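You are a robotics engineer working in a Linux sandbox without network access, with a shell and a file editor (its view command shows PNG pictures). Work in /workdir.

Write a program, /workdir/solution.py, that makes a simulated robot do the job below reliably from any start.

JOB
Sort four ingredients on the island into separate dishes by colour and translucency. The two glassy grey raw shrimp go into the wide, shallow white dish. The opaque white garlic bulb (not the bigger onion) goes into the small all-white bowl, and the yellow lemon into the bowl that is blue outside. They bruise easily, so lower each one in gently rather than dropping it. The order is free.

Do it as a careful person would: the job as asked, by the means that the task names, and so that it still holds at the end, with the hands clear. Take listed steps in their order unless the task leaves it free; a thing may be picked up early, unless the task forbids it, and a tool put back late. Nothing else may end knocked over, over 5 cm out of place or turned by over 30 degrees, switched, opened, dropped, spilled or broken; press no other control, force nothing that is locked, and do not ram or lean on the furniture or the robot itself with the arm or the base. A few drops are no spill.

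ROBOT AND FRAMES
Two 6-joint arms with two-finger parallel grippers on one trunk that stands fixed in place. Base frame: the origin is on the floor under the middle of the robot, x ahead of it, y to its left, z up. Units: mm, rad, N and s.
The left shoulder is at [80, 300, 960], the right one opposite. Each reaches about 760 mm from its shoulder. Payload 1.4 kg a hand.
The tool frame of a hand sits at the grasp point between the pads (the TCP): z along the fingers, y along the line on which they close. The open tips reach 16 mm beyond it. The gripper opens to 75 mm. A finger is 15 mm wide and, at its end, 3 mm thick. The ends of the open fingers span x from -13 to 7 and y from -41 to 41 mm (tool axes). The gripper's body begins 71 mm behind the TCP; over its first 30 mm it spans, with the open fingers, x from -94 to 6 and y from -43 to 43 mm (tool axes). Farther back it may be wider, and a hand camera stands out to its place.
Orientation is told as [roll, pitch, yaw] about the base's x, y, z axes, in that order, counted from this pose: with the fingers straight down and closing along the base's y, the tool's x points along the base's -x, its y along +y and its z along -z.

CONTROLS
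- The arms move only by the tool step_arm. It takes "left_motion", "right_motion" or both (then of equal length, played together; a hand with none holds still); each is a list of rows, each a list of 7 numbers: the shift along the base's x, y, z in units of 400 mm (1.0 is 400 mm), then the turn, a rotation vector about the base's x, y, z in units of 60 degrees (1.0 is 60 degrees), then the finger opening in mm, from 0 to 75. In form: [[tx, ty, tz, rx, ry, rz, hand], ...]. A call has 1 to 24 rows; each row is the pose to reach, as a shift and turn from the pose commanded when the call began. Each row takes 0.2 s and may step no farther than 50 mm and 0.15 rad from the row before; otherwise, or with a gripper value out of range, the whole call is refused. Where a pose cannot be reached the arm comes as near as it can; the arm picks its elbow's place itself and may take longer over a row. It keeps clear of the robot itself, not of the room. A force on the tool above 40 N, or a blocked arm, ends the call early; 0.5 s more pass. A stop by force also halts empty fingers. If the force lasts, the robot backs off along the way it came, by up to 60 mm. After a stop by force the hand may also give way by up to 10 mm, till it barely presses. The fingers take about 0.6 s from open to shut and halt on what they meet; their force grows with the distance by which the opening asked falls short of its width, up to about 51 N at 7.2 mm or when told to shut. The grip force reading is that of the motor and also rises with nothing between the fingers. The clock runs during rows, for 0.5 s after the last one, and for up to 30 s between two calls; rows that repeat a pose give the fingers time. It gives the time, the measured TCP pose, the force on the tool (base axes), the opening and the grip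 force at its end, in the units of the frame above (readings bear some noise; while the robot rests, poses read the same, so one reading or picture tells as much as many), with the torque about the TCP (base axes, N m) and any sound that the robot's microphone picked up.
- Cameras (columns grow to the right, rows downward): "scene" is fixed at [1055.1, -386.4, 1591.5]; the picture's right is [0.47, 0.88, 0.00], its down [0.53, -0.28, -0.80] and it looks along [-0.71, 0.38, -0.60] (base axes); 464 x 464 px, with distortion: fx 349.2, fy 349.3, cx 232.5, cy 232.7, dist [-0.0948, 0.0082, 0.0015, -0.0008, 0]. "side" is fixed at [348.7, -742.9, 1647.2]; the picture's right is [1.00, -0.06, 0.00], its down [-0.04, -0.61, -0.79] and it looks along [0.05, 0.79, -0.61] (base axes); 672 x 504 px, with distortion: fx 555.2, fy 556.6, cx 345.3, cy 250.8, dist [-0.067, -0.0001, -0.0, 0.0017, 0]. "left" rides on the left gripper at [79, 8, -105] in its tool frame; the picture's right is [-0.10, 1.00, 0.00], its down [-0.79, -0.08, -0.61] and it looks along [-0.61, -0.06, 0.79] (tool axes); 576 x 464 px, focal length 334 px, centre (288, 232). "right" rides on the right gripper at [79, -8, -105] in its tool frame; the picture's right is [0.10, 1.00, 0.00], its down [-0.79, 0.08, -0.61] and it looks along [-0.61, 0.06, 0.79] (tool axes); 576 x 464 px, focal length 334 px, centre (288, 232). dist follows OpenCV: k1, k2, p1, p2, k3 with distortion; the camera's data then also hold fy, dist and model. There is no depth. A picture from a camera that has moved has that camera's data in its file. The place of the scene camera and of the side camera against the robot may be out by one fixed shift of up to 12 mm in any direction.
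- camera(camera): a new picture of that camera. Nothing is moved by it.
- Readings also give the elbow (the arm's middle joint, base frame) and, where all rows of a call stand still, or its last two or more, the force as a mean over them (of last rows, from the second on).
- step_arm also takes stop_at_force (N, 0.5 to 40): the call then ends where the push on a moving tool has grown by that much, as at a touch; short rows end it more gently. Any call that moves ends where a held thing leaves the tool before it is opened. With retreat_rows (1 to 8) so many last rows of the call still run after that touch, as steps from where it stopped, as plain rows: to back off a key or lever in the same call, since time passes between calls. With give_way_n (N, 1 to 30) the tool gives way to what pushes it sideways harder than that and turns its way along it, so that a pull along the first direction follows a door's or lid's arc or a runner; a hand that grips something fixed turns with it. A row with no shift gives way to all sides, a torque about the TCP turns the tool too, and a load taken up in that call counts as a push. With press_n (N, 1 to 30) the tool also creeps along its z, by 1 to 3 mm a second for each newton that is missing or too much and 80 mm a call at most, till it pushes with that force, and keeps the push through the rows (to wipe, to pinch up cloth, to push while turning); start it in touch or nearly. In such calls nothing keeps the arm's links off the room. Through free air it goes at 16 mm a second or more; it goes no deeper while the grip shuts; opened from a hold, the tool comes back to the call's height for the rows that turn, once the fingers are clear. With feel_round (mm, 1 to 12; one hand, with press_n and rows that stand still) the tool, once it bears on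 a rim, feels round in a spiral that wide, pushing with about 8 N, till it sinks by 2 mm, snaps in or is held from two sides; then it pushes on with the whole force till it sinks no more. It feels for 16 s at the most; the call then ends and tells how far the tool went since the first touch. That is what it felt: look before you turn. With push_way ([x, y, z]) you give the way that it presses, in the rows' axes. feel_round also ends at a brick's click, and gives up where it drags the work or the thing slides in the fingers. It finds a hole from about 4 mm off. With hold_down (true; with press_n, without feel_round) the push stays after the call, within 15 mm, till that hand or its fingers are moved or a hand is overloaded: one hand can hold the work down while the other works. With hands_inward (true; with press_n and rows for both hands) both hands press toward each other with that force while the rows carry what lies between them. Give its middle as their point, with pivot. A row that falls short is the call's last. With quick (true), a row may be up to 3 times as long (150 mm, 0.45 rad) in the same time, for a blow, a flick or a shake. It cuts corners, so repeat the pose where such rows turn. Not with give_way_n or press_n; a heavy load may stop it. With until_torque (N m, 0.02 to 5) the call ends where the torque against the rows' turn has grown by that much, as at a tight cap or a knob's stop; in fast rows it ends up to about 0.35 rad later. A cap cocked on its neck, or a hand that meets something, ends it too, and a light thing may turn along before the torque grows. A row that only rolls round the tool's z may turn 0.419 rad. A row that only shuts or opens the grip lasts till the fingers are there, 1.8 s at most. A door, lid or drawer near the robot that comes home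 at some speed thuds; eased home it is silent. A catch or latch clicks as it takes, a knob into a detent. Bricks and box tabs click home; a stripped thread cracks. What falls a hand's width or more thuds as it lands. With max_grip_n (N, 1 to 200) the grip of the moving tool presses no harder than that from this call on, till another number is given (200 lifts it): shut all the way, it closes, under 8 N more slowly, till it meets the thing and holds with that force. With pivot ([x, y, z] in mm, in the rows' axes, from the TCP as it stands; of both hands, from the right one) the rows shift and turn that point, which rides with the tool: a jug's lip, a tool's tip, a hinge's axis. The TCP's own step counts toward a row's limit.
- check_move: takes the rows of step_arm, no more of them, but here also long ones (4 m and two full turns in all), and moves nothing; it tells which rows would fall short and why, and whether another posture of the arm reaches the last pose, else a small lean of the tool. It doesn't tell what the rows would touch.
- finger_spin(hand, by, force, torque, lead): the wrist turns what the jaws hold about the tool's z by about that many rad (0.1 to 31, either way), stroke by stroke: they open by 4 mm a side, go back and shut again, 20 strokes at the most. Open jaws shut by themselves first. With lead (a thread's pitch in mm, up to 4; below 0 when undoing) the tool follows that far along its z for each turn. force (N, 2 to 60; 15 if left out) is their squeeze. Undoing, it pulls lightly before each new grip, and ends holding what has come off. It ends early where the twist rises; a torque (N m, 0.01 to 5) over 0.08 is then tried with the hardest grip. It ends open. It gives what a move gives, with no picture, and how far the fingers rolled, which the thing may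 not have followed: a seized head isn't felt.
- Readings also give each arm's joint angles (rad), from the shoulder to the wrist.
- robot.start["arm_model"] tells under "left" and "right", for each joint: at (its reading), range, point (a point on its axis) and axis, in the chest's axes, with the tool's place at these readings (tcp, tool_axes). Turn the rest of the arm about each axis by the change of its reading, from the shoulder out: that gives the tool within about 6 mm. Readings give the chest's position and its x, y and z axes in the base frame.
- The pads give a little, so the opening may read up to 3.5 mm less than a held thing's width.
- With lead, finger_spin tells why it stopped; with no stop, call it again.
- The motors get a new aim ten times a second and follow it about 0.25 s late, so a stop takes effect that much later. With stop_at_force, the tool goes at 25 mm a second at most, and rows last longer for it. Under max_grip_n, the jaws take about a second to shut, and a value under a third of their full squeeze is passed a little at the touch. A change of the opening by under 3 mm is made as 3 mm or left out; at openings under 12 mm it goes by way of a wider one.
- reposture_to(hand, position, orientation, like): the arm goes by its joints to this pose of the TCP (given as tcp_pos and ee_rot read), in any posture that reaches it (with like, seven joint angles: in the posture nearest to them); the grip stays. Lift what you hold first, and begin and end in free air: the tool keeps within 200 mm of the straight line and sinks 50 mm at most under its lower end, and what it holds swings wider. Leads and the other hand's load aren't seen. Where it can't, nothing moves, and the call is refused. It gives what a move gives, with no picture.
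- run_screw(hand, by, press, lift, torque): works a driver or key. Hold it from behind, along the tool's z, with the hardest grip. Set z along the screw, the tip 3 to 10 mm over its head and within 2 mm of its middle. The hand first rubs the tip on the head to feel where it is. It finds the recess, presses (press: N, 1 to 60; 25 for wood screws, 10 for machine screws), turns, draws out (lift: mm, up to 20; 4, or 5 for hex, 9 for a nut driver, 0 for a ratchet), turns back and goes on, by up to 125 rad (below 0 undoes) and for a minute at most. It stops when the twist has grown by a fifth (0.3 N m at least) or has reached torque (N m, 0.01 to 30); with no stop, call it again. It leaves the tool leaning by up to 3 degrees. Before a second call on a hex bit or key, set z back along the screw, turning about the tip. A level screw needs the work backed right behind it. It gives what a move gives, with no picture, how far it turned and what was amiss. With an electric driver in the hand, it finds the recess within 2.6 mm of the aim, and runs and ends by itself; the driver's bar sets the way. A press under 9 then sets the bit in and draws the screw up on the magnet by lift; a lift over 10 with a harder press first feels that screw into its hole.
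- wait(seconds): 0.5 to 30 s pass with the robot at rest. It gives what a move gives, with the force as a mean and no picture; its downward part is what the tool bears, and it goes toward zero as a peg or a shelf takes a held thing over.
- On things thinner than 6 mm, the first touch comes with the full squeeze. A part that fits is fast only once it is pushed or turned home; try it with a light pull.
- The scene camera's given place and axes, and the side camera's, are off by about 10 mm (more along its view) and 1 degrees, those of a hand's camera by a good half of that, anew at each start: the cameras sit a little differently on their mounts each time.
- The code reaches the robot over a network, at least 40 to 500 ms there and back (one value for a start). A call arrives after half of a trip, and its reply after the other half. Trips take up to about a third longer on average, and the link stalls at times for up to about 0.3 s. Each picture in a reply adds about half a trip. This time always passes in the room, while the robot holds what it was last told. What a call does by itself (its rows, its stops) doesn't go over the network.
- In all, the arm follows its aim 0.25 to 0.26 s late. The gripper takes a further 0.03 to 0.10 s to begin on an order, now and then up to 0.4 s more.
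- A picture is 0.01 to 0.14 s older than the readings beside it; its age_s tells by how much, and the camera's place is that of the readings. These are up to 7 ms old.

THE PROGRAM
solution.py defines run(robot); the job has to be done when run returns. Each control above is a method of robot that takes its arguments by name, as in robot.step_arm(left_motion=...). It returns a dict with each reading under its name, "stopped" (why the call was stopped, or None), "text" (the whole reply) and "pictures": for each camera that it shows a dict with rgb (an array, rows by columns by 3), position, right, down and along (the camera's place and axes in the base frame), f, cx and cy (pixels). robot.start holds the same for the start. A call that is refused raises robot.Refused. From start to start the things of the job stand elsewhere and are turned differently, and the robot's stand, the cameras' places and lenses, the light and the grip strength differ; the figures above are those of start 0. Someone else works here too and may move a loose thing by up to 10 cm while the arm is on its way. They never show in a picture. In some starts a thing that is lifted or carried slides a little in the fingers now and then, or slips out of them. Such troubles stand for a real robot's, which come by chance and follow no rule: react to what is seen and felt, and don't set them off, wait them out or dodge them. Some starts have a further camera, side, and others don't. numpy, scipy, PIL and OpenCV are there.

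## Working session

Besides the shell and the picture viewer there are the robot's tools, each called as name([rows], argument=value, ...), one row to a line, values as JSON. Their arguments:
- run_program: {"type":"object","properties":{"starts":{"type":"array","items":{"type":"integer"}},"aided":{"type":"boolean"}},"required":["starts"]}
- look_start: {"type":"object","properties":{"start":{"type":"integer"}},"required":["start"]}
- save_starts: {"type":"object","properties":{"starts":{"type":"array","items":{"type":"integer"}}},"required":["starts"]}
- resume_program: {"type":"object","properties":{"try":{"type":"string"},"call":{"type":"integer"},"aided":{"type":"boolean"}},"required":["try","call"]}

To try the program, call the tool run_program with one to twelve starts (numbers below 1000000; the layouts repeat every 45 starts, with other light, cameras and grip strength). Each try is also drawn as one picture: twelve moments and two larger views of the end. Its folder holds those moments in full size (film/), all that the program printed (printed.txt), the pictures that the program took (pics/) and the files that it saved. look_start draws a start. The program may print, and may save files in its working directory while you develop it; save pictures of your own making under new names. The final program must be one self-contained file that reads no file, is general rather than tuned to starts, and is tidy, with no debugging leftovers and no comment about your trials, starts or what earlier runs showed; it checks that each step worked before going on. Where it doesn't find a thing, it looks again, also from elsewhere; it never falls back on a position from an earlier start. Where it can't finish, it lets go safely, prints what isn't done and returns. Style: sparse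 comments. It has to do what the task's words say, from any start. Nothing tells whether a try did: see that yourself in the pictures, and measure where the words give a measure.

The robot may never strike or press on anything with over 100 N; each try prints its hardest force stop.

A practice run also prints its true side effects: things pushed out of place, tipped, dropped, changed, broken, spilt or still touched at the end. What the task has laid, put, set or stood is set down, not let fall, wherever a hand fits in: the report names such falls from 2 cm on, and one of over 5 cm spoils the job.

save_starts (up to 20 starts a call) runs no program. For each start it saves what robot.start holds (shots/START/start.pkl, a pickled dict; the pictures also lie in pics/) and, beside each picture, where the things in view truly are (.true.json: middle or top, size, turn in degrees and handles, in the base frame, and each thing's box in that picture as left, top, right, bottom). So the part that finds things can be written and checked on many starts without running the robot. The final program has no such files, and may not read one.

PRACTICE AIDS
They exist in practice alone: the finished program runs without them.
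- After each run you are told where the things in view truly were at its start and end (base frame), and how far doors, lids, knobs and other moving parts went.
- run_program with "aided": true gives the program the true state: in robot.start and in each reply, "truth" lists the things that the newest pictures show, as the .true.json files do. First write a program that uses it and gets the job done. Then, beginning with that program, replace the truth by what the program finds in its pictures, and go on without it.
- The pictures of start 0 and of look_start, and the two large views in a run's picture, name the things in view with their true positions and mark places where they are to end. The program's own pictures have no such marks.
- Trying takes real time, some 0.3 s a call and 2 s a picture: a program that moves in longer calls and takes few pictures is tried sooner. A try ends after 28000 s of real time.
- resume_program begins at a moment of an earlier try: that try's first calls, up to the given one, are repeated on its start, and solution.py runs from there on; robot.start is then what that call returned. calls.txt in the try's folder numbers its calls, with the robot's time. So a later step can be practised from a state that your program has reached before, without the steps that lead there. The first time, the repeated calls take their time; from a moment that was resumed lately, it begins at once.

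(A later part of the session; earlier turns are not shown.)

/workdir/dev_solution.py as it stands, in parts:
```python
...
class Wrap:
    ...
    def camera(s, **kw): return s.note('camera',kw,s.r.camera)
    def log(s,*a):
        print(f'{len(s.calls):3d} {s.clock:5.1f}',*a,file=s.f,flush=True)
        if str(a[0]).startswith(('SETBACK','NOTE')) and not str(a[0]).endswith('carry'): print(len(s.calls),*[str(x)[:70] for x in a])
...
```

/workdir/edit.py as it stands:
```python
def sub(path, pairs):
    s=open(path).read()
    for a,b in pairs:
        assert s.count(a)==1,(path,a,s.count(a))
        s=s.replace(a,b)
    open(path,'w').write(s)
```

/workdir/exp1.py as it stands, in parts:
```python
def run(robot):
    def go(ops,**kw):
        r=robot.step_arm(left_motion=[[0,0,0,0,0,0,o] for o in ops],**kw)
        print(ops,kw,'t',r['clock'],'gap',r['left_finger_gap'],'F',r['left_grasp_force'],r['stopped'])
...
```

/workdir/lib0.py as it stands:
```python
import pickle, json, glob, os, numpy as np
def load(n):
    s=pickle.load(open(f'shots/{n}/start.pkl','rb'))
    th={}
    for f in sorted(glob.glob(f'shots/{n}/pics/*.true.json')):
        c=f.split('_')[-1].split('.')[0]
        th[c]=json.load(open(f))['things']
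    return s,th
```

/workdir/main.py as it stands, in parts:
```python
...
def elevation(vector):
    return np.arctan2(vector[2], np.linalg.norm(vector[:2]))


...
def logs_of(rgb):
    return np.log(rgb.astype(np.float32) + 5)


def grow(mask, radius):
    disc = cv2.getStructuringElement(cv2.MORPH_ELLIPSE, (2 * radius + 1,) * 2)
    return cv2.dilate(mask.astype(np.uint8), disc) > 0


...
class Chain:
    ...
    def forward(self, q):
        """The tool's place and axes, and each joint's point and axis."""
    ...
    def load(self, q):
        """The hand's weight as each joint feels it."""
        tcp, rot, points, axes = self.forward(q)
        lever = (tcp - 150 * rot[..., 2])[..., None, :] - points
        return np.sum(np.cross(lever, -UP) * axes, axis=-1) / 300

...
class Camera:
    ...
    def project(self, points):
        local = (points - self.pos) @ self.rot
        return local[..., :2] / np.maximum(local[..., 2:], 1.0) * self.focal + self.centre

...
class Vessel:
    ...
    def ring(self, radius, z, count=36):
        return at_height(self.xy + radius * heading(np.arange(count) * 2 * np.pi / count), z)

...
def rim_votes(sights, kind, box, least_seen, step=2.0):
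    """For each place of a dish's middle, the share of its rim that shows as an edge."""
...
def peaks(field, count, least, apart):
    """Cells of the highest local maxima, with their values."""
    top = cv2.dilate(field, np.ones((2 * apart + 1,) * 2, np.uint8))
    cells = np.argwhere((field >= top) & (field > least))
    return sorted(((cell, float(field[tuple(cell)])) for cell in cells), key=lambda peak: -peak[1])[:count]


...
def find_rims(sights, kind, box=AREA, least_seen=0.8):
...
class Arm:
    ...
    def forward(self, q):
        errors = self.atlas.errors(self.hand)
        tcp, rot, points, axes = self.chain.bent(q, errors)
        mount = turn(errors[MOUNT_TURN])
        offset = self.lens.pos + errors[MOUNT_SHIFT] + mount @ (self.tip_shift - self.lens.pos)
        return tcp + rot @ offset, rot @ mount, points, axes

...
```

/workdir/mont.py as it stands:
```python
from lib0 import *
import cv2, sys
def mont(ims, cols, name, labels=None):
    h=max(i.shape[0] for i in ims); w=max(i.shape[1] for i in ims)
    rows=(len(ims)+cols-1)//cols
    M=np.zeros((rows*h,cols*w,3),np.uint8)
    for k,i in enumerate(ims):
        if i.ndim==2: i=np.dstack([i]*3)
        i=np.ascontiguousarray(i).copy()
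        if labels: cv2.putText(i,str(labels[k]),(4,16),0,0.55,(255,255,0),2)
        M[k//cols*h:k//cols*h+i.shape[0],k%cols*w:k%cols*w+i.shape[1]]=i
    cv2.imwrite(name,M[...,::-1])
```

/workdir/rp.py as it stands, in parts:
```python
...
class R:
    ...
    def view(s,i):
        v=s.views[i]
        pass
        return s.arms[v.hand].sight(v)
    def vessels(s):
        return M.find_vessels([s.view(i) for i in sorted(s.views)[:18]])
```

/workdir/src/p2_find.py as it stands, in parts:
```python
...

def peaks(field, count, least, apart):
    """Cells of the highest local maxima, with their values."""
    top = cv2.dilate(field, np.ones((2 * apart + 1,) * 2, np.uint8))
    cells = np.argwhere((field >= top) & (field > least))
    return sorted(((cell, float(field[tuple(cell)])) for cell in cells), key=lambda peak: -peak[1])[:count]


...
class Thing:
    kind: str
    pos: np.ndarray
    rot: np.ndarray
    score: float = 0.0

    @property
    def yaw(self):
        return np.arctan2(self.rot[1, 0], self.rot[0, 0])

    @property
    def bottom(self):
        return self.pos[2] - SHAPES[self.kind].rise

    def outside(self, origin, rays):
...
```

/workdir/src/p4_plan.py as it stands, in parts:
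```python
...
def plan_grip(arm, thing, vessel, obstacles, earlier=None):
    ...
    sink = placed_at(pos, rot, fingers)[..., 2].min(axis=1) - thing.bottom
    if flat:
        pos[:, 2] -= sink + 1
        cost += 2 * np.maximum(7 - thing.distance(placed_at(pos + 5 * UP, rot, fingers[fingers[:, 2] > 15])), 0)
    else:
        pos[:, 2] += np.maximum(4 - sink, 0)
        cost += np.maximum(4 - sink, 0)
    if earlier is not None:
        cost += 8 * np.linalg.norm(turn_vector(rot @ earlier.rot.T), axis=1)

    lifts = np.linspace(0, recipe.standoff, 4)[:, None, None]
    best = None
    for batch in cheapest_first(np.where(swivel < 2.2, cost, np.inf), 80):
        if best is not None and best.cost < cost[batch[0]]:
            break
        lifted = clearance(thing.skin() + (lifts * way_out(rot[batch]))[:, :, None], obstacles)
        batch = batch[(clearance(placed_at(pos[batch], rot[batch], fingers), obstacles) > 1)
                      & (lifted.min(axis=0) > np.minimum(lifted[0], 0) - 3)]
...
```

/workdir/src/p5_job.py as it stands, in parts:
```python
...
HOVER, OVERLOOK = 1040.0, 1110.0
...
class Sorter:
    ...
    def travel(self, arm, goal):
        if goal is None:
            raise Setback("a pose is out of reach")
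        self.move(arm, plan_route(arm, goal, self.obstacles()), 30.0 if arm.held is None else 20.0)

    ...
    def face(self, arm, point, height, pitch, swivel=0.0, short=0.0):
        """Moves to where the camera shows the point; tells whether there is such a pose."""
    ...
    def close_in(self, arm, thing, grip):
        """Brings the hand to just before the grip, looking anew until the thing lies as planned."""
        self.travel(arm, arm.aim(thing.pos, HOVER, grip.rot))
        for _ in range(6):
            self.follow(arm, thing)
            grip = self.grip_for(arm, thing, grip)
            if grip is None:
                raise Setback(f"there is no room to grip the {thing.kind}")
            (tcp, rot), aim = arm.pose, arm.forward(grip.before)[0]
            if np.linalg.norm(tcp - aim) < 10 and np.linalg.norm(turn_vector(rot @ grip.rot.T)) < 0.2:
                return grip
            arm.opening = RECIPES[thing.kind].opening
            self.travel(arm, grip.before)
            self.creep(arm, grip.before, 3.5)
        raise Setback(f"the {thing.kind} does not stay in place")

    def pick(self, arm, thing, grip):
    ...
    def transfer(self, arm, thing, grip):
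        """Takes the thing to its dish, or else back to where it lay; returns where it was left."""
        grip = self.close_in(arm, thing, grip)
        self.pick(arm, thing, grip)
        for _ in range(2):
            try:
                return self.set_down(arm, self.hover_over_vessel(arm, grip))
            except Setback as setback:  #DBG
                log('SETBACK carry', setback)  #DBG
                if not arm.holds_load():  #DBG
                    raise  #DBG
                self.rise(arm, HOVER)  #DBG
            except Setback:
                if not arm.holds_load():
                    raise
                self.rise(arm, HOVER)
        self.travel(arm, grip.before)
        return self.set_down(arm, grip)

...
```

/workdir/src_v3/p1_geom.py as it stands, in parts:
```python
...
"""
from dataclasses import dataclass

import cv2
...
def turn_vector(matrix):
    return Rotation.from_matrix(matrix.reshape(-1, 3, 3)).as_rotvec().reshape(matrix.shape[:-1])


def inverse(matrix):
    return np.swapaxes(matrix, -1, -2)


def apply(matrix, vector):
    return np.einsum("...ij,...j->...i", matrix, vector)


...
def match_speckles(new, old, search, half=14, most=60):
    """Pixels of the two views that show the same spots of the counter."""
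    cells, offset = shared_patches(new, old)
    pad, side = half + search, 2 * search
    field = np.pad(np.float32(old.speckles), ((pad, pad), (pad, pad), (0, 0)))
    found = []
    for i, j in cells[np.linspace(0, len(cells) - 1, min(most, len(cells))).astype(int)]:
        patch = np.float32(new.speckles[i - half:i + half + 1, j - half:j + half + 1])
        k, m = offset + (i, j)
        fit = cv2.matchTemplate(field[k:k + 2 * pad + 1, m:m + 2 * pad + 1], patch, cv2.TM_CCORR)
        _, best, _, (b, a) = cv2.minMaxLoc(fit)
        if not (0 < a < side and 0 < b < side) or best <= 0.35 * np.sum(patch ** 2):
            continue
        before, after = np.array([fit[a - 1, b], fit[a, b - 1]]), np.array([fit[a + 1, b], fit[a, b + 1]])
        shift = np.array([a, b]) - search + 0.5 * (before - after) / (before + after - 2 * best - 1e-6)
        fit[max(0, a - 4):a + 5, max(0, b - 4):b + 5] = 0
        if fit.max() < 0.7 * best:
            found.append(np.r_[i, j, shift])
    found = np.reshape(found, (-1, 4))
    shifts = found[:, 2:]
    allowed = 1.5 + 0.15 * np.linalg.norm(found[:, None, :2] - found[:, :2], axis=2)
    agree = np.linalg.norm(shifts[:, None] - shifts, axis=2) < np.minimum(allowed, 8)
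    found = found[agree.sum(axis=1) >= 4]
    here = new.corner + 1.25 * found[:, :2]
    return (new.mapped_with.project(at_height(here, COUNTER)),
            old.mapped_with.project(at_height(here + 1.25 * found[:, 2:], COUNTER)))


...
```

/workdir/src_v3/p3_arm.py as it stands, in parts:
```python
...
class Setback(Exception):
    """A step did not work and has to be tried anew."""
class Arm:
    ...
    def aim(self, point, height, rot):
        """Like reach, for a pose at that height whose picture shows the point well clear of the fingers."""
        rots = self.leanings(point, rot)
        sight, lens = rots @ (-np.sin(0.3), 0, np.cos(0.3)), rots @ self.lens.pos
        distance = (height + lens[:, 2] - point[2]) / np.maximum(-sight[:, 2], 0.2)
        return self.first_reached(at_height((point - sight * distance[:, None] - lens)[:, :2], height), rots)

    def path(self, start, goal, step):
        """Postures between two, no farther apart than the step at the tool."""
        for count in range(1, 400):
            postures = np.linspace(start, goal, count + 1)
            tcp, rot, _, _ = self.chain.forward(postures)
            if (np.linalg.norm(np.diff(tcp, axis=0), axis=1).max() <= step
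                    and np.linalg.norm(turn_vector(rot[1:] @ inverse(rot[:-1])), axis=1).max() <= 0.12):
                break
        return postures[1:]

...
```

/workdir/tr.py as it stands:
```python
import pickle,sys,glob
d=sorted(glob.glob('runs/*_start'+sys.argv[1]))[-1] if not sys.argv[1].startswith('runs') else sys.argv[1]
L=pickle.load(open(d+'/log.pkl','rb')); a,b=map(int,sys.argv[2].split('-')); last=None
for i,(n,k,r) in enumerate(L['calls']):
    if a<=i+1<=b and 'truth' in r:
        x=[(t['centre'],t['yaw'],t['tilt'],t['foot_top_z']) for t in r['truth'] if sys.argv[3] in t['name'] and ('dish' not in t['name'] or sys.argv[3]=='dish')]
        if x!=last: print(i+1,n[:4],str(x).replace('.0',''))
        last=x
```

View /workdir/view/a.png

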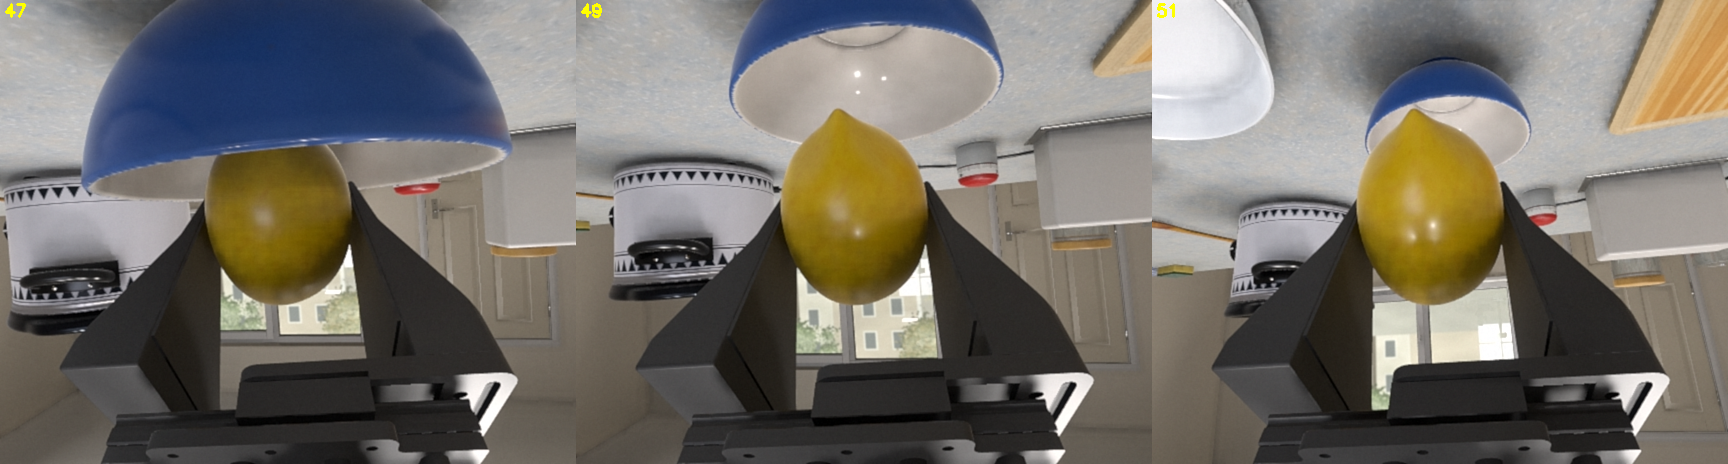

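```bash
cd /workdir && cat > t_d.py <<'E'
from rp import *
from mont import mont
ims=[]
for name,idx,vn in ((83,(45,47,49,51),'blue bowl'),(85,(89,91),'dish')):
  r=R(name); V=r.vessels(); v=V[vn]
  for i in idx:
    s=r.view(i); box=v.xy+np.array([[-130.],[130.]])
    l=M.logs_of(s.rgb); s.free&=~M.grow(s.cues['yellow']>0.3,14)
    votes,o=M.rim_votes([s],v.kind,box,0.4)
    print(i,r.views[i].matched,s.camera.pos.round(),np.degrees(M.elevation(s.camera.pos-np.r_[v.xy,v.top])).round(),[( (o+2*c-v.xy).round(),round(x,2)) for c,x in M.peaks(votes,3,0.1,20)],[(x.xy-v.xy,x.score) for x in M.find_rims([s],v.kind,box,0.4)])
    im=s.rgb.copy()
    for p in s.camera.project(v.ring(v.radius,v.top,72)): cv2.circle(im,tuple(np.int32(p)),1,(255,0,0),-1)
    ims.append(im)
mont(ims,3,'view/a.png',list(range(6)))
E
python3 t_d.py
```

```text
45 125 [ 512.  246. 1061.] 23.0 [(array([ 1., -0.]), 0.82), (array([-65., 130.]), 0.35), (array([-105.,  -98.]), 0.33)] [(array([ 1.42238785, -0.40739723]), 0.7749391676917115)]
47 0 [ 585.  239. 1010.] 15.0 [(array([-83., -94.]), 0.39), (array([ 1., 26.]), 0.37), (array([125., -16.]), 0.36)] []
49 0 [ 521.  244. 1057.] 23.0 [(array([-7.,  2.]), 0.47), (array([ -97., -108.]), 0.3), (array([109.,  20.]), 0.29)] []
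51 201 [ 434.  255. 1130.] 29.0 [(array([ 1., -2.]), 0.84), (array([-75., -16.]), 0.33), (array([-111., -102.]), 0.18)] [(array([ 1.44726397, -1.06115293]), 0.8583071042261736)]
89 52 [ 356.  -27. 1074.] 32.0 [(array([ 1., -0.]), 0.63), (array([-61.,  -8.]), 0.29), (array([-21., -66.]), 0.28)] [(array([ 0.44394241, -0.59383755]), 0.6028692412660265)]
91 124 [ 324.  -56. 1116.] 35.0 [(array([-1., -2.]), 0.63), (array([-45., -64.]), 0.39), (array([-61., -14.]), 0.39)] [(array([-1.38570295, -2.14324912]), 0.6576386138298383)]
```

View /workdir/view/a.png

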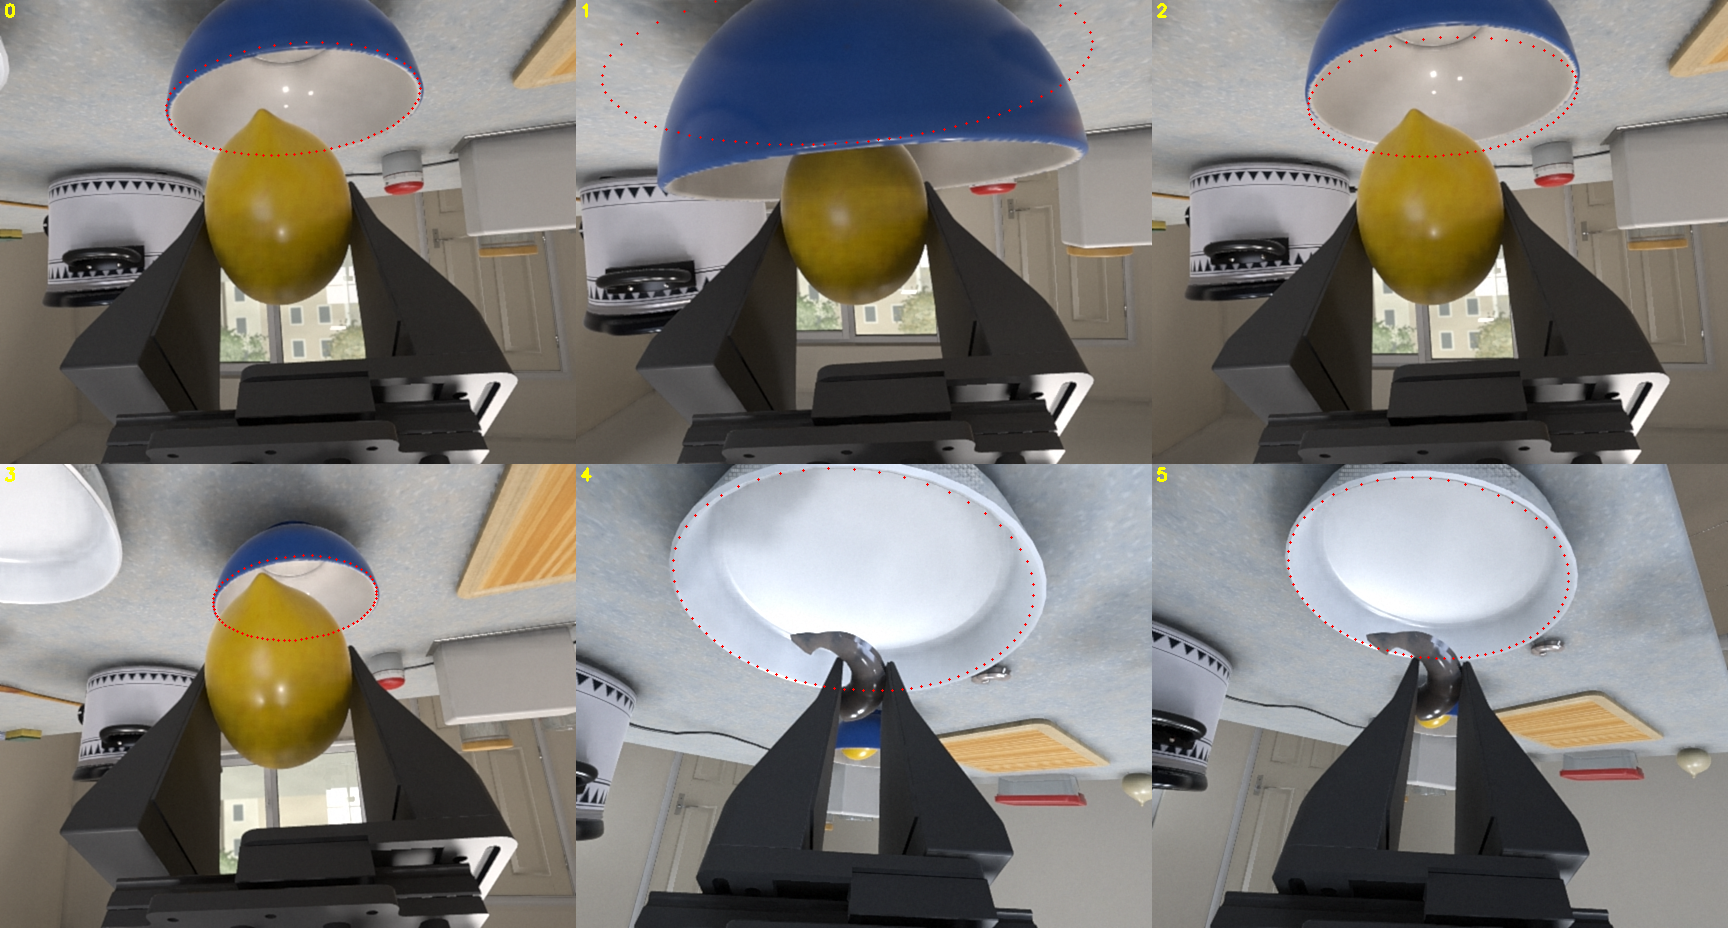

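```bash
cd /workdir && python3 tr.py 83 40-62 lemon; python3 tr.py 83 40-62 bowl; python3 - <<'E'
import pickle,numpy as np
L=pickle.load(open('/workdir/runs/020_start83/log.pkl','rb'))
for i in range(43,56):
    n,k,r=L['calls'][i]
    if n=='camera':
        p=r['pictures']['left']; print(i+1,'cam',np.round(p['position']),np.round(p['along'],3),p.get('age_s'))
    else: print(i+1,r['clock'],r['left_tcp_pos'],r['left_ee_rot'],r['left_joint angles'],r['left_ft_force'],[x for x in r if 'left' not in x and 'right' not in x])
E
```

```text
40 step [([484, 296, 938], -38, 0, [910, 967])]
42 step [([484, 296, 939], -38, 0, [910, 967])]
43 step [([475, 299, 982], -39, 2, [952, 1012])]
44 step [([646, 212, 1047], -8, 28, [1002, 1092])]
45 came [([646, 211, 1047], -8, 28, [1002, 1092])]
46 step [([710, 203, 992], -7, 35, [945, 1040])]
47 came [([710, 203, 993], -7, 35, [946, 1041])]
48 step [([657, 211, 1056], -7, 31, [1010, 1102])]
49 came [([656, 211, 1047], -7, 29, [1001, 1092])]
50 step [([564, 223, 1093], -7, 18, [1052, 1133])]
52 step [([720, 201, 1020], -7, 40, [971, 1069])]
53 step [([724, 202, 1021], -7, 42, [971, 1070])]
55 step [([722, 203, 951], -7, 27, [906, 996])]
56 step [([721, 203, 951], -7, 27, [906, 995])]
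57 step [([732, 204, 947], -7, 7, [913, 981])]
40 step [([717, -253, 944], -40, 0, [910, 978]), ([721, 208, 944], -5, 0, [910, 978])]
56 step [([717, -253, 944], -40, 0, [910, 978]), ([721, 208, 944], -6, 0, [910, 978])]
57 step [([717, -253, 944], -40, 0, [910, 978]), ([719, 207, 944], -4, 0, [910, 978])]
44 78.7 [647.7, 205.3, 1064.9] [-0.024, -0.915, -0.126] [0.159, 0.728, 0.0, 0.721, 0.778, 1.573, 0.019] [-13.0, 1.9, -7.8] ['stopped', 'text', 'clock', 'chest position', 'chest axes', 'truth', 'pictures']
45 cam [ 519.  232. 1066.] [ 0.979 -0.203  0.001] 0.025
46 81.5 [722.0, 199.1, 1046.3] [-0.04, -1.1, -0.104] [0.15, 0.972, 0.0, 0.494, 0.576, 1.571, 0.021] [-14.1, 1.9, -5.9] ['stopped', 'text', 'clock', 'chest position', 'chest axes', 'truth', 'pictures']
47 cam [ 594.  225. 1019.] [ 0.966 -0.192  0.171] 0.038
48 83.8 [658.6, 205.0, 1064.2] [-0.032, -0.923, -0.112] [0.157, 0.799, 0.0, 0.606, 0.813, 1.574, 0.026] [9.7, -1.2, 3.6] ['stopped', 'text', 'clock', 'chest position', 'chest axes', 'truth', 'pictures']
49 cam [ 529.  231. 1062.] [ 0.981 -0.195  0.003] 0.037
50 86.6 [568.7, 217.4, 1109.4] [-0.021, -0.742, -0.117] [0.161, 0.649, 0.0, 0.543, 1.206, 1.578, 0.031] [3.8, -0.5, -0.8] ['stopped', 'text', 'clock', 'chest position', 'chest axes', 'truth', 'pictures']
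51 cam [ 442.  242. 1133.] [ 0.967 -0.192 -0.17 ] 0.03
52 90.9 [719.4, 199.4, 1043.2] [-0.045, -1.131, -0.101] [0.15, 0.871, 0.0, 0.719, 0.419, 1.571, 0.021] [-2.0, -1.1, -0.8] ['stopped', 'text', 'clock', 'chest position', 'chest axes', 'truth', 'pictures']
53 92.2 [723.4, 199.9, 1044.6] [-0.049, -1.152, -0.096] [0.148, 0.874, 0.0, 0.724, 0.389, 1.569, 0.021] [-4.3, -0.1, -2.0] ['stopped', 'text', 'clock', 'chest position', 'chest axes', 'truth', 'pictures']
54 cam [ 598.  225. 1014.] [ 0.953 -0.189  0.236] 0.046
55 96.5 [732.5, 198.4, 983.1] [-0.035, -1.031, -0.106] [0.148, 1.059, 0.0, 0.531, 0.52, 1.571, 0.021] [-14.9, 2.2, -3.9] ['stopped', 'text', 'clock', 'chest position', 'chest axes', 'truth', 'pictures']
56 97.8 [732.2, 199.3, 973.7] [-0.039, -1.012, -0.11] [0.147, 1.082, 0.0, 0.513, 0.536, 1.564, 0.019] [-10.9, 1.8, -2.5] ['stopped', 'text', 'clock', 'chest position', 'chest axes', 'truth', 'pictures']
```

```bash
cd /workdir && cat > t_osc.py <<'E'
import sys
from rp import *
for d in sys.argv[1:]:
    r=R(d); ref={}
    line=[]
    for i,(n,kw,rep) in enumerate(r.L['calls']):
        i+=1
        for h,a in r.arms.items():
            if n=='step_arm' and h+'_motion' in kw:
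                op=kw[h+'_motion'][-1][6]
                if 'max_grip_n' in kw: ref[h]='new'
                elif rep[h+'_grasp_force']<1.5: ref.pop(h,None)
            if h in ref and i in r.truth:
                tcp,rot=a.forward(r.q[i][h])[:2]
                if ref[h]=='new':
                    c=[t for t in r.truth[i] if any(k in t['name'] for k in ('lemon','garlic','peeled'))]
                    t=min(c,key=lambda t:np.linalg.norm(np.array(t['centre'])-tcp))
                    ref[h]=(t['name'],(np.array(t['centre'])-tcp)@rot,np.zeros(3)); line.append('\n   '+t['name'][:6]+h[0]); continue
                name,off,_=ref[h]
                c=[np.array(t['centre']) for t in r.truth[i] if t['name']==name]
                if not c: continue
                e=min((x-(tcp+rot@off) for x in c),key=np.linalg.norm)
                line.append(f"{e[2]:.0f}"+(f"[{i} q3={r.q[i][h][2]:.2f}]" if abs(e[2])>7 else ''))
    print(d[5:],' '.join(line))
E
python3 t_osc.py runs/020* runs/019*
```

```text
020_start76 
   lemonl -1 -5 -6 -8[44 q3=0.73] -8[45 q3=0.73] -8[46 q3=0.74] -8[47 q3=0.57] -9[48 q3=0.52] -7[49 q3=0.54] -8[50 q3=0.56] -6 -7 
   garlicr -1 -4 -5 -5 -6 -7 -5 -5 -4 -5 
   peeledr -0 -3 -3 -2 -2 -3 -2 -1 -2 -2 
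   peeledl -1 -8[120 q3=0.84] -7[121 q3=0.84] -6 -6 -6 -6
020_start77 
   lemonl 0 2 2 2 2 2 2 3 2 1 
   garlicr -1 -0 -1 -0 -1 -1 -0 -1 -0 
   peeledr 0 -0 -1 0 0 -0 -0 
   peeledl -0 0 1 1 1 1 1 1
020_start78 
   lemonl 0 1 1 -0 0 1 1 1 1 
   garlicr -1 -0 0 -0 -0 -1 -0 -1 
   peeledl -0 -1 -1 0 0 0 -1 
   peeledr -0 -2 -1 -2 -1 -1 -2
020_start79 
   lemonl 0 2 2 3 2 2 2 2 2 2 
   garlicr -0 1 0 1 1 0 -0 0 -0 
   peeledl -0 -1 -1 -1 -0 -0 -0 -0 
   peeledr -1 -1 -3 -1 -2 -0 -1 -1
020_start80 
   lemonl 0 -1 -1 -2 -2 -2 -2 -1 -2 -2 
   garlicr -1 1 1 0 0 1 1 1 
   peeledr -0 -3 -2 0 0 1 
   peeledl -0 -1 -2 -2 -2 -1 -1 -1 -2
020_start81 
   lemonl 0 0 -0 0 0 -0 1 1 1 
   garlicr -1 -2 -3 -3 -3 -1 -2 -2 
   peeledl -1 -2 -3 -1 -2 -1 -1 -1 
   peeledr 0 -2 -2 -1 -1 -1 -2
020_start82 
   lemonl -1 -1 -1 -2 -2 -3 -3 -1 -1 -1 
   garlicr -0 -3 -3 -3 -3 -3 -2 -3 -3 -3 
   peeledl -1 -1 -1 -1 -1 -1 -1 -0 
   peeledr -1 -3 -3 -3 -4 -4 -3 -2 -2
020_start83 
   lemonl -1 -5 -6 -39[46 q3=0.49] -32[47 q3=0.53] 5 -1 -6 -7 -7[52 q3=0.72] -8[53 q3=0.72] -7[54 q3=0.73] -17[55 q3=0.53] -8[56 q3=0.52] 
   garlicr -1 -3 -2 -5 -5 -5 -5 -4 -4 
   peeledl -0 -2 -3 -2 -2 -3 -3 -3
020_start84 
   lemonl 0 1 0 0 0 0 0 1 1 
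   garlicr -1 -1 -1 -2 -1 -1 -1 -1 
   peeledr -1 -1 -1 -1 -2 -1 -1 -0 
   peeledl -0 -3 -4 -1 -1 -2 -1 -1
020_start85 
   lemonl -1 -1 -1 -2 -2 -2 -1 -1 -1 
   garlicr -1 1 0 2 1 1 1 1 
   peeledr -0 -3 -4 -3 -4 -3 -2 -3 -2 -2 -3 
   peeledl 0 
   peeledl -0 -1 -1 -1 -1 -1 -1 -0
019_start70 
   lemonl -1 0 0 0 1 -0 -0 -0 0 1 
   garlicr -1 2 2 1 1 2 1 1 0 1 
   peeledl -0 -2 -2 -2 -2 -1 
   peeledr -0 -3 -2 -2 -1 -1 -2 -1
019_start71 
   lemonl 0 -1 -0 0 0 1 0 
   garlicr -1 1 -0 1 0 1 0 
   peeledr -1 0 -0 -0 -1 -1 -1 -1 
   peeledl -0 -0 -1 -1 -1 -1 -1 -1 -1 -1
019_start72 
   lemonl -1 -2 -2 -3 -4 -3 -2 -1 
   garlicr -1 -3 -3 -3 -4 -3 -4 -4 
   peeledr -1 -0 0 -1 -1 -1 -1 -1 
   peeledl -0 -2 -2 -2 -2 -2 -1 -2
019_start73 
   lemonl -0 4 4 3 3 3 3 3 4 3 3 2 3 3 
   garlicr -1 -2 -2 -2 -2 -1 -1 -1 
   peeledr -1 -1 -1 -0 -0 -1 -1 
   peeledl -0 -2 -1 -2 -1 -1 -1 -1
019_start74 
   lemonl -0 -3 -3 -5 -5 -5 -5 -6 -5 
   garlicr -1 -2 -3 -3 -3 -3 -3 -3 -2 -2 -2 -2 
   peeledr -3 -5 -6 -5 -5 -6 
   peeledl -1 -3 -3 -2 -2 -3 -2 -1 -1
019_start75 
   lemonl -1 3 3 3 3 3 2 2 2 
   garlicr -0 0 1 1 1 1 0 0 0 
   peeledr -1 -2 -2 -1 -1 -1 -1 -1 -1 
   peeledl -1 1 1 0 1 -1 -0 -0
```

```bash
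cd /workdir && python3 - <<'E'
from rp import *
r=R(83); a=r.arms['left']; print(a.chain.low,a.chain.high)
L=r.L
for i in (44,46,48,52,55,56):
    n,k,rep=L['calls'][i-1]
    print(i,rep['text'][:330].replace('\n',' | '))
    print(np.round(np.array(k['left_motion'])[:,:6]*[400,400,400,60,60,60],1)[-8:])
E
cat runs/020_start83/calls.txt | sed -n 44,57p | cut -c1-200
```

```text
[-2.52309    -1.47589     0.43996196 -1.47589     0.09491    -1.99949   ] [2.95942 1.99949 2.99433 1.47589 3.04669 1.99949]
44 clock: 78.7 | left_tcp_pos: [647.7, 205.3, 1064.9] | left_ee_rot: [-0.024, -0.915, -0.126] | left_ft_force: [-13.0, 1.9, -7.8] | left_wrist_torque: [0.01, -0.11, -0.08] | left_finger_gap: 55.5 | left_grasp_force: 9.4 | left_joint angles: [0.159, 0.728, 0.0, 0.721, 0.778, 1.573, 0.019] | left_elbow: [252.8, 269.0, 1157.1] | right_tcp_pos: [271.7, 
[[101.4 -43.8  32.4  -4.4 -14.7  16.3]
 [116.7 -53.3  39.   -6.1 -17.2  19. ]
 [131.4 -63.3  46.1  -7.9 -19.7  21.6]
 [145.4 -73.7  53.6 -10.1 -22.2  24.1]
 [158.7 -84.6  61.5 -12.5 -24.6  26.6]
 [166.9 -91.9  66.9 -14.2 -26.1  28.2]
 [170.  -94.8  69.  -14.9 -26.7  28.9]
 [171.2 -95.9  69.8 -15.1 -26.9  29.1]]
46 clock: 81.5 | left_tcp_pos: [722.0, 199.1, 1046.3] | left_ee_rot: [-0.04, -1.1, -0.104] | left_ft_force: [-14.1, 1.9, -5.9] | left_wrist_torque: [-0.04, -0.14, 0.04] | left_finger_gap: 55.5 | left_grasp_force: 9.2 | left_joint angles: [0.15, 0.972, 0.0, 0.494, 0.576, 1.571, 0.021] | left_elbow: [295.0, 264.1, 1108.9] | right_tcp_pos: [271.7, -344
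[[ 16.1  -0.9  -3.5  -0.3  -2.1   0. ]
 [ 31.5  -1.6  -7.3  -0.6  -4.2   0. ]
 [ 46.3  -2.  -11.2  -0.9  -6.2   0.1]
 [ 60.4  -2.3 -15.3  -1.2  -8.3   0.1]
 [ 69.2  -2.4 -18.   -1.4  -9.7   0.1]
 [ 72.4  -2.4 -19.1  -1.4 -10.2   0.1]
 [ 73.7  -2.4 -19.5  -1.5 -10.4   0.1]]
48 clock: 83.8 | left_tcp_pos: [658.6, 205.0, 1064.2] | left_ee_rot: [-0.032, -0.923, -0.112] | left_ft_force: [9.7, -1.2, 3.6] | left_wrist_torque: [-0.02, -0.08, -0.01] | left_finger_gap: 55.5 | left_grasp_force: 9.2 | left_joint angles: [0.157, 0.799, 0.0, 0.606, 0.813, 1.574, 0.026] | left_elbow: [267.1, 267.1, 1144.0] | right_tcp_pos: [271.7, -
[[-15.8   0.1   5.4   0.3   2.6  -0. ]
 [-32.6   0.5  10.7   0.7   5.2  -0. ]
 [-50.3   1.1  15.9   1.    7.8  -0. ]
 [-62.2   1.6  19.2   1.3   9.4  -0. ]
 [-66.9   1.9  20.5   1.4  10.1  -0. ]
 [-68.8   2.   21.    1.4  10.3  -0. ]]
52 clock: 90.9 | left_tcp_pos: [719.4, 199.4, 1043.2] | left_ee_rot: [-0.045, -1.131, -0.101] | left_ft_force: [-2.0, -1.1, -0.8] | left_wrist_torque: [-0.01, 0.06, 0.02] | left_finger_gap: 55.5 | left_grasp_force: 9.0 | left_joint angles: [0.15, 0.871, 0.0, 0.719, 0.419, 1.571, 0.021] | left_elbow: [279.8, 267.1, 1130.1] | right_tcp_pos: [271.6, -3
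[[ 94.5 -10.3 -38.2  -1.8 -12.1  -0. ]
 [108.1 -11.6 -44.6  -2.1 -14.2  -0. ]
 [121.1 -12.6 -51.1  -2.4 -16.2  -0. ]
 [133.4 -13.6 -57.6  -2.6 -18.2  -0. ]
 [145.  -14.4 -64.1  -2.9 -20.3  -0. ]
 [152.1 -14.8 -68.4  -3.1 -21.6  -0. ]
 [154.8 -14.9 -70.   -3.1 -22.1  -0. ]
 [155.9 -15.  -70.6  -3.2 -22.3  -0. ]]
55 clock: 96.5 | left_tcp_pos: [732.5, 198.4, 983.1] | left_ee_rot: [-0.035, -1.031, -0.106] | left_ft_force: [-14.9, 2.2, -3.9] | left_wrist_torque: [-0.03, -0.08, -0.04] | left_finger_gap: 55.5 | left_grasp_force: 9.4 | left_joint angles: [0.148, 1.059, 0.0, 0.531, 0.52, 1.571, 0.021] | left_elbow: [308.0, 263.1, 1089.0] | right_tcp_pos: [271.5, -
[[  3.4  -1.8 -49.4   0.9   6.4   0.1]
 [  4.   -1.9 -55.3   1.    7.1   0.1]
 [  4.4  -1.9 -61.2   1.1   7.8   0.1]
 [  4.7  -2.  -67.1   1.2   8.4   0.1]
 [  5.   -2.  -73.    1.3   9.1   0.1]
 [  5.1  -2.  -76.8   1.4   9.5   0.1]
 [  5.1  -2.  -78.3   1.4   9.7   0.1]
 [  5.1  -2.  -78.9   1.4   9.8   0.1]]
56 clock: 97.8 | left_tcp_pos: [732.2, 199.3, 973.7] | left_ee_rot: [-0.039, -1.012, -0.11] | left_ft_force: [-10.9, 1.8, -2.5] | left_wrist_torque: [-0.01, -0.13, 0.07] | left_finger_gap: 55.5 | left_grasp_force: 9.0 | left_joint angles: [0.147, 1.082, 0.0, 0.513, 0.536, 1.564, 0.019] | left_elbow: [310.1, 263.0, 1084.0] | right_tcp_pos: [271.5, -3
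[[ 0.3  0.4 -3.8  0.   0.4 -0.1]
 [ 0.4  0.6 -5.2  0.1  0.5 -0.2]
 [ 0.4  0.7 -5.8  0.1  0.6 -0.2]]
44 78.7 s step_arm
45 78.9 s camera
46 81.5 s step_arm
47 81.7 s camera
48 83.8 s step_arm
49 84.0 s camera
50 86.6 s step_arm
51 86.8 s camera
52 90.9 s step_arm
53 92.2 s step_arm
54 92.3 s camera
55 96.5 s step_arm
56 97.8 s step_arm
57 99.2 s step_arm
```

```bash
cd /workdir && python3 - <<'E'
from edit import sub
sub('src/p1_geom.py',[("from dataclasses import dataclass\n","from dataclasses import dataclass, field\n"),
("""def inverse(matrix):
    return np.swapaxes(matrix, -1, -2)
""","""def inverse(matrix):
    return np.swapaxes(matrix, -1, -2)


def angle_between(rot, other):
    return np.linalg.norm(turn_vector(rot @ inverse(other)), axis=-1)
""")])
sub('src/p2_find.py',[("""    rot: np.ndarray
    score: float = 0.0
""","""    rot: np.ndarray
    score: float = 0.0
    tried: list = field(default_factory=list)
"""),
("""def peaks(field, count, least, apart):""","""def peaks(values, count, least, apart):"""),
("""    top = cv2.dilate(field, np.ones((2 * apart + 1,) * 2, np.uint8))
    cells = np.argwhere((field >= top) & (field > least))
    return sorted(((cell, float(field[tuple(cell)])) for cell in cells), key=lambda peak: -peak[1])[:count]
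""","""    top = cv2.dilate(values, np.ones((2 * apart + 1,) * 2, np.uint8))
    cells = np.argwhere((values >= top) & (values > least))
    return sorted(((cell, float(values[tuple(cell)])) for cell in cells), key=lambda peak: -peak[1])[:count]
""")])
sub('src/p1_geom.py',[("    field = np.pad(","    padded = np.pad("),("cv2.matchTemplate(field[","cv2.matchTemplate(padded[")])
sub('src/p3_arm.py',[("np.linalg.norm(turn_vector(rot[1:] @ inverse(rot[:-1])), axis=1).max()","angle_between(rot[1:], rot[:-1]).max()")])
sub('src/p4_plan.py',[("""        cost += 8 * np.linalg.norm(turn_vector(rot @ earlier.rot.T), axis=1)
""","""        cost += 8 * angle_between(rot, earlier.rot)
    for failed in thing.tried:
        cost += 12 * (angle_between(rot, failed) < 0.45)
""")])
sub('src/p5_job.py',[("np.linalg.norm(turn_vector(rot @ grip.rot.T)) < 0.2","angle_between(rot, grip.rot) < 0.2"),
("""        self.travel(arm, arm.aim(thing.pos, HOVER, grip.rot))
""","""        goal = arm.aim(thing.pos, HOVER, grip.rot)
        if goal is None:
            self.face(arm, thing.pos, HOVER, 0.4)
        else:
            self.travel(arm, goal)
"""),
("""        if goal is None:
            raise Setback("a pose is out of reach")
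""",""),
("""        grip = self.close_in(arm, thing, grip)
        self.pick(arm, thing, grip)
""","""        try:
            grip = self.close_in(arm, thing, grip)
            self.pick(arm, thing, grip)
        finally:
            thing.tried.append(grip.rot)
""")])
E
./build.sh; grep -n "travel(" src/p5_job.py; sed -n '/== shrimp left/,$p' runs/020_start85/log.txt | head -32 | cut -c1-170; python3 tr.py 85 100-120 peeled
```

```text
58:    def travel(self, arm, goal):
113:                self.travel(arm, goal)
273:            self.travel(arm, goal)
283:            self.travel(arm, grip.before)
309:            self.travel(arm, release.before)
351:        self.travel(arm, grip.before)
364:        self.travel(arm, start.before)
102 205.5 == shrimp left [493. 300. 916.]
103 211.1   drive r 16 [ 262.1 -340.3 1079.6] miss [ 2.1 -0.3 -0.4] F [1.0, 0.1, 1.6] gap 74.8 0.1 
104 214.0   drive l 10 [ 456.9  290.3 1042. ] miss [-3.1  1.4  2. ] F [-1.6, 0.9, -1.3] gap 74.8 0.1 
105 214.0   spot shrimp [([1.2, 0.1, 0.0], -1, 0, np.float64(0.92))]
105 214.0   grip (array([491.8, 289.7, 926. ]), array([  0., -10.,  11.]), np.float64(6.4))
106 217.5   drive l 5 [487.8 290.8 960.6] miss [-1.3  1.7  2.8] F [-12.1, 0.0, -4.2] gap 52.1 0.1 
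106 217.5   crept [-1.3  1.7  2.8]
107 217.5   spot shrimp [([-0.8, -0.1, 0.0], -2, 1, np.float64(0.91))]
107 217.5   grip (array([490.7, 289.7, 926. ]), array([  0., -10.,   9.]), np.float64(6.3))
108 221.2   drive l 8 [490.9 290.8 930. ] miss [0.3 1.2 0.1] F [5.7, 0.2, 1.4] gap 37.0 0.1 
109 222.7   drive l 3 [490.4 290.7 926.7] miss [-0.1  1.9 -0.8] F [4.5, 1.0, 2.7] gap 37.0 0.1 
109 222.7   crept [-0.3  1.1  0.8]
110 225.6   drive l 3 [490.7 290.  926.5] miss [ 0.1  1.2 -1. ] F [2.8, 0.6, 1.4] gap 17.0 5.3 
111 227.8   drive l 6 [487.5 291.  957.4] miss [-0.5  1.8 -0.4] F [-12.2, 1.3, -4.7] gap 17.0 4.7 
112 231.2    TEXT stopped in row 10 (left hand): the held thing left the tool; the commanded pose is now the measured one []
112 231.2   drive l 14 [ 453.8  161.6 1015.9] miss [ 24.1  38.8 -11.1] F [2.7, -0.9, 2.1] gap 12.7 0.0 stopped in row 10 (left hand): the held thing left the tool; the co
112 231.2 SETBACK carry stopped in row 10 (left hand): the held thing left the tool; the commanded pose is now the measured one
113 233.0   drive l 5 [ 449.   163.7 1039.5] miss [ 0.2  0.5 -0.5] F [-2.0, 0.1, -1.5] gap 10.5 0.0 
114 234.9   drive l 5 [ 431.4  123.4 1023.6] miss [ 1.7  0.6 -3.4] F [4.8, -1.1, 3.6] gap 10.5 0.0 
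114 234.9 SETBACK carry the shrimp slipped out
114 234.9 SETBACK the shrimp slipped out
115 237.0   drive l 3 [ 431.7  123.9 1023.3] miss [ 2.   1.1 -3.7] F [-0.1, 0.0, -1.2] gap 25.4 0.2 
116 238.8   drive l 5 [ 426.7  126.3 1038.7] miss [ 0.5 -0.1 -1.3] F [2.9, -2.6, 2.5] gap 25.4 0.0 
117 241.3   drive l 8 [ 308.9  180.3 1109.4] miss [ 2.2 -0.9 -0.6] F [3.8, -1.1, 2.1] gap 75.1 0.0 
118 241.3   spot shrimp [([60.6, 117.9, -6.0], 172, -1, np.float64(0.88))]
118 241.3 NOTE left outside shrimp [502. 247. 916.]
118 241.3   grip (array([493.7, 245.2, 925.8]), array([ -0., -40.,  -9.]), np.float64(30.9))
118 241.3 == shrimp left [502. 247. 916.]
119 246.6   drive l 7 [ 393.3  254.8 1039.5] miss [ 0.1 -1.3 -0.5] F [-0.2, -1.8, -0.9] gap 75.1 0.0 
120 246.6   spot shrimp [([-0.3, 0.4, 0.0], 0, -1, np.float64(0.89))]
120 246.6   grip (array([493.4, 245.7, 925.8]), array([ -0., -40.,  -9.]), np.float64(30.2))
121 250.7   drive l 7 [480.4 246.2 957.3] miss [-2.2 -1.3  1.4] F [-6.5, 1.4, -2.4] gap 38.9 0.1 
100 step [([481, 44, 921], 86, 4, [912, 929]), ([496, 299, 916], -147, 4, [907, 924])]
110 step [([481, 44, 921], 86, 4, [912, 929]), ([496, 299, 916], -148, 3, [908, 924])]
111 step [([481, 44, 921], 86, 4, [912, 929]), ([492, 299, 947], -148, 4, [939, 955])]
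112 step [([481, 44, 921], 86, 4, [912, 929]), ([503, 247, 914], -5, 170, [904, 925])]
```

run_program(starts=[83], aided=true)

```text
start 83: the program ran to its end; ended at 240 s after 127 calls; force stops 0; side effects: none; picture: runs/021_start83/film.png
truly, at the start (base frame, mm): garlic bulb middle [510.0, -322.0, 936.0], turned 0.0 degrees; cereal bowl middle [717.0, -253.0, 944.0], turned -40.0 degrees; lemon middle [484.0, 296.0, 938.0], turned -38.0 degrees; cereal bowl middle [721.0, 208.0, 944.0], turned -5.0 degrees; peeled shrimp middle [472.0, -170.0, 916.0], turned -23.0 degrees; shrimp dish middle [570.0, 0.0, 932.0], turned 180.0 degrees; peeled shrimp middle [496.0, 206.0, 916.0], turned -128.0 degrees; oregano jar middle [590.0, -480.0, 960.0], turned 90.0 degrees; lid middle [590.0, -480.0, 1004.0], turned 90.0 degrees; paprika jar middle [560.0, -550.0, 960.0], turned 90.0 degrees; lid middle [560.0, -550.0, 1004.0], turned 90.0 degrees; salt shaker middle [580.0, -620.0, 954.0], turned 90.0 degrees
truly, at the end (base frame, mm): garlic bulb middle [740.0, -249.0, 948.0], turned 4.0 degrees; cereal bowl middle [717.0, -253.0, 944.0], turned -40.0 degrees; lemon middle [733.0, 205.0, 947.0], turned -6.0 degrees; cereal bowl middle [720.0, 207.0, 944.0], turned -4.0 degrees; peeled shrimp middle [569.0, -42.0, 921.0], turned 49.0 degrees; shrimp dish middle [570.0, 0.0, 932.0], turned -180.0 degrees; peeled shrimp middle [546.0, 38.0, 921.0], turned -160.0 degrees; lid middle [590.0, -480.0, 1004.0], turned 90.0 degrees; lid middle [560.0, -550.0, 1004.0], turned 90.0 degrees; oregano jar middle [590.0, -480.0, 960.0], turned 90.0 degrees; paprika jar middle [560.0, -550.0, 960.0], turned 90.0 degrees; salt shaker middle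 [580.0, -620.0, 954.0], turned 90.0 degrees
truly, parts that move: kitchen timer's dial turns from 0 (shut) to 355 (open) degrees: 0 at the start, 0 to 0 on the way, 0 at the end; heat dial turns from 0 (shut) to 180 (open) degrees: 0 at the start, 0 to 0 on the way, 0 at the end
```

```bash
cd /workdir && python3 t_osc.py runs/021*; grep -n "release\|crept" runs/021_start83/log.txt | head -8 | cut -c1-150;  python3 tr.py 83 40-62 lemon
```

```text
021_start83 
   lemonl -1 -4 -5 -11[44 q3=0.54] -10[45 q3=0.50] -9[46 q3=0.54] -9[47 q3=0.50] -10[48 q3=0.55] -8[49 q3=0.56] -5 -6 -6 -5 
   garlicr -0 -3 -3 -4 -4 -4 -4 -4 -4 
   peeledl -0 -4 -4 -25[95 q3=0.51] -6 -6 -4 
   peeledr 1 1 2 -1 -0 -1 0 -0
36: 35  62.8   crept [-0.5  0.4  3. ]
43: 39  69.3   crept [-1.1  0.8 -0.9]
49: 43  77.9   release [724.3 211.3 951.1] [11.9 -1.6 42.6] [  0. -54.  -8.] 9.7
55: 48  85.9   crept [-0.7  0.2 -0.3]
61: 53  94.5   crept [ 1.   0.6 -1.3]
77: 63 113.3   crept [-0.6 -0.2 -1.1]
84: 67 119.6   crept [-0.3  0.7  0.7]
90: 71 128.3   release [ 721.4 -246.2  951.2] [12.   1.  44.3] [  0. -54.   5.] 19.4
40 step [([484, 296, 938], -38, 0, [910, 967])]
41 step [([475, 299, 982], -38, 2, [952, 1012])]
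42 step [([643, 212, 1045], -8, 28, [1001, 1090])]
44 step [([713, 203, 997], -7, 36, [949, 1044])]
45 step [([716, 204, 1033], -7, 41, [984, 1082])]
46 step [([719, 204, 1007], -7, 38, [958, 1055])]
47 step [([719, 205, 1028], -7, 40, [979, 1077])]
48 step [([718, 205, 1023], -7, 40, [975, 1072])]
49 came [([719, 205, 1025], -7, 40, [976, 1073])]
50 step [([721, 205, 952], -8, 32, [905, 998])]
51 step [([722, 204, 953], -8, 31, [907, 999])]
52 step [([727, 204, 950], -7, 23, [907, 993])]
53 step [([726, 204, 950], -7, 19, [909, 991])]
54 step [([733, 205, 947], -6, 5, [915, 980])]
```

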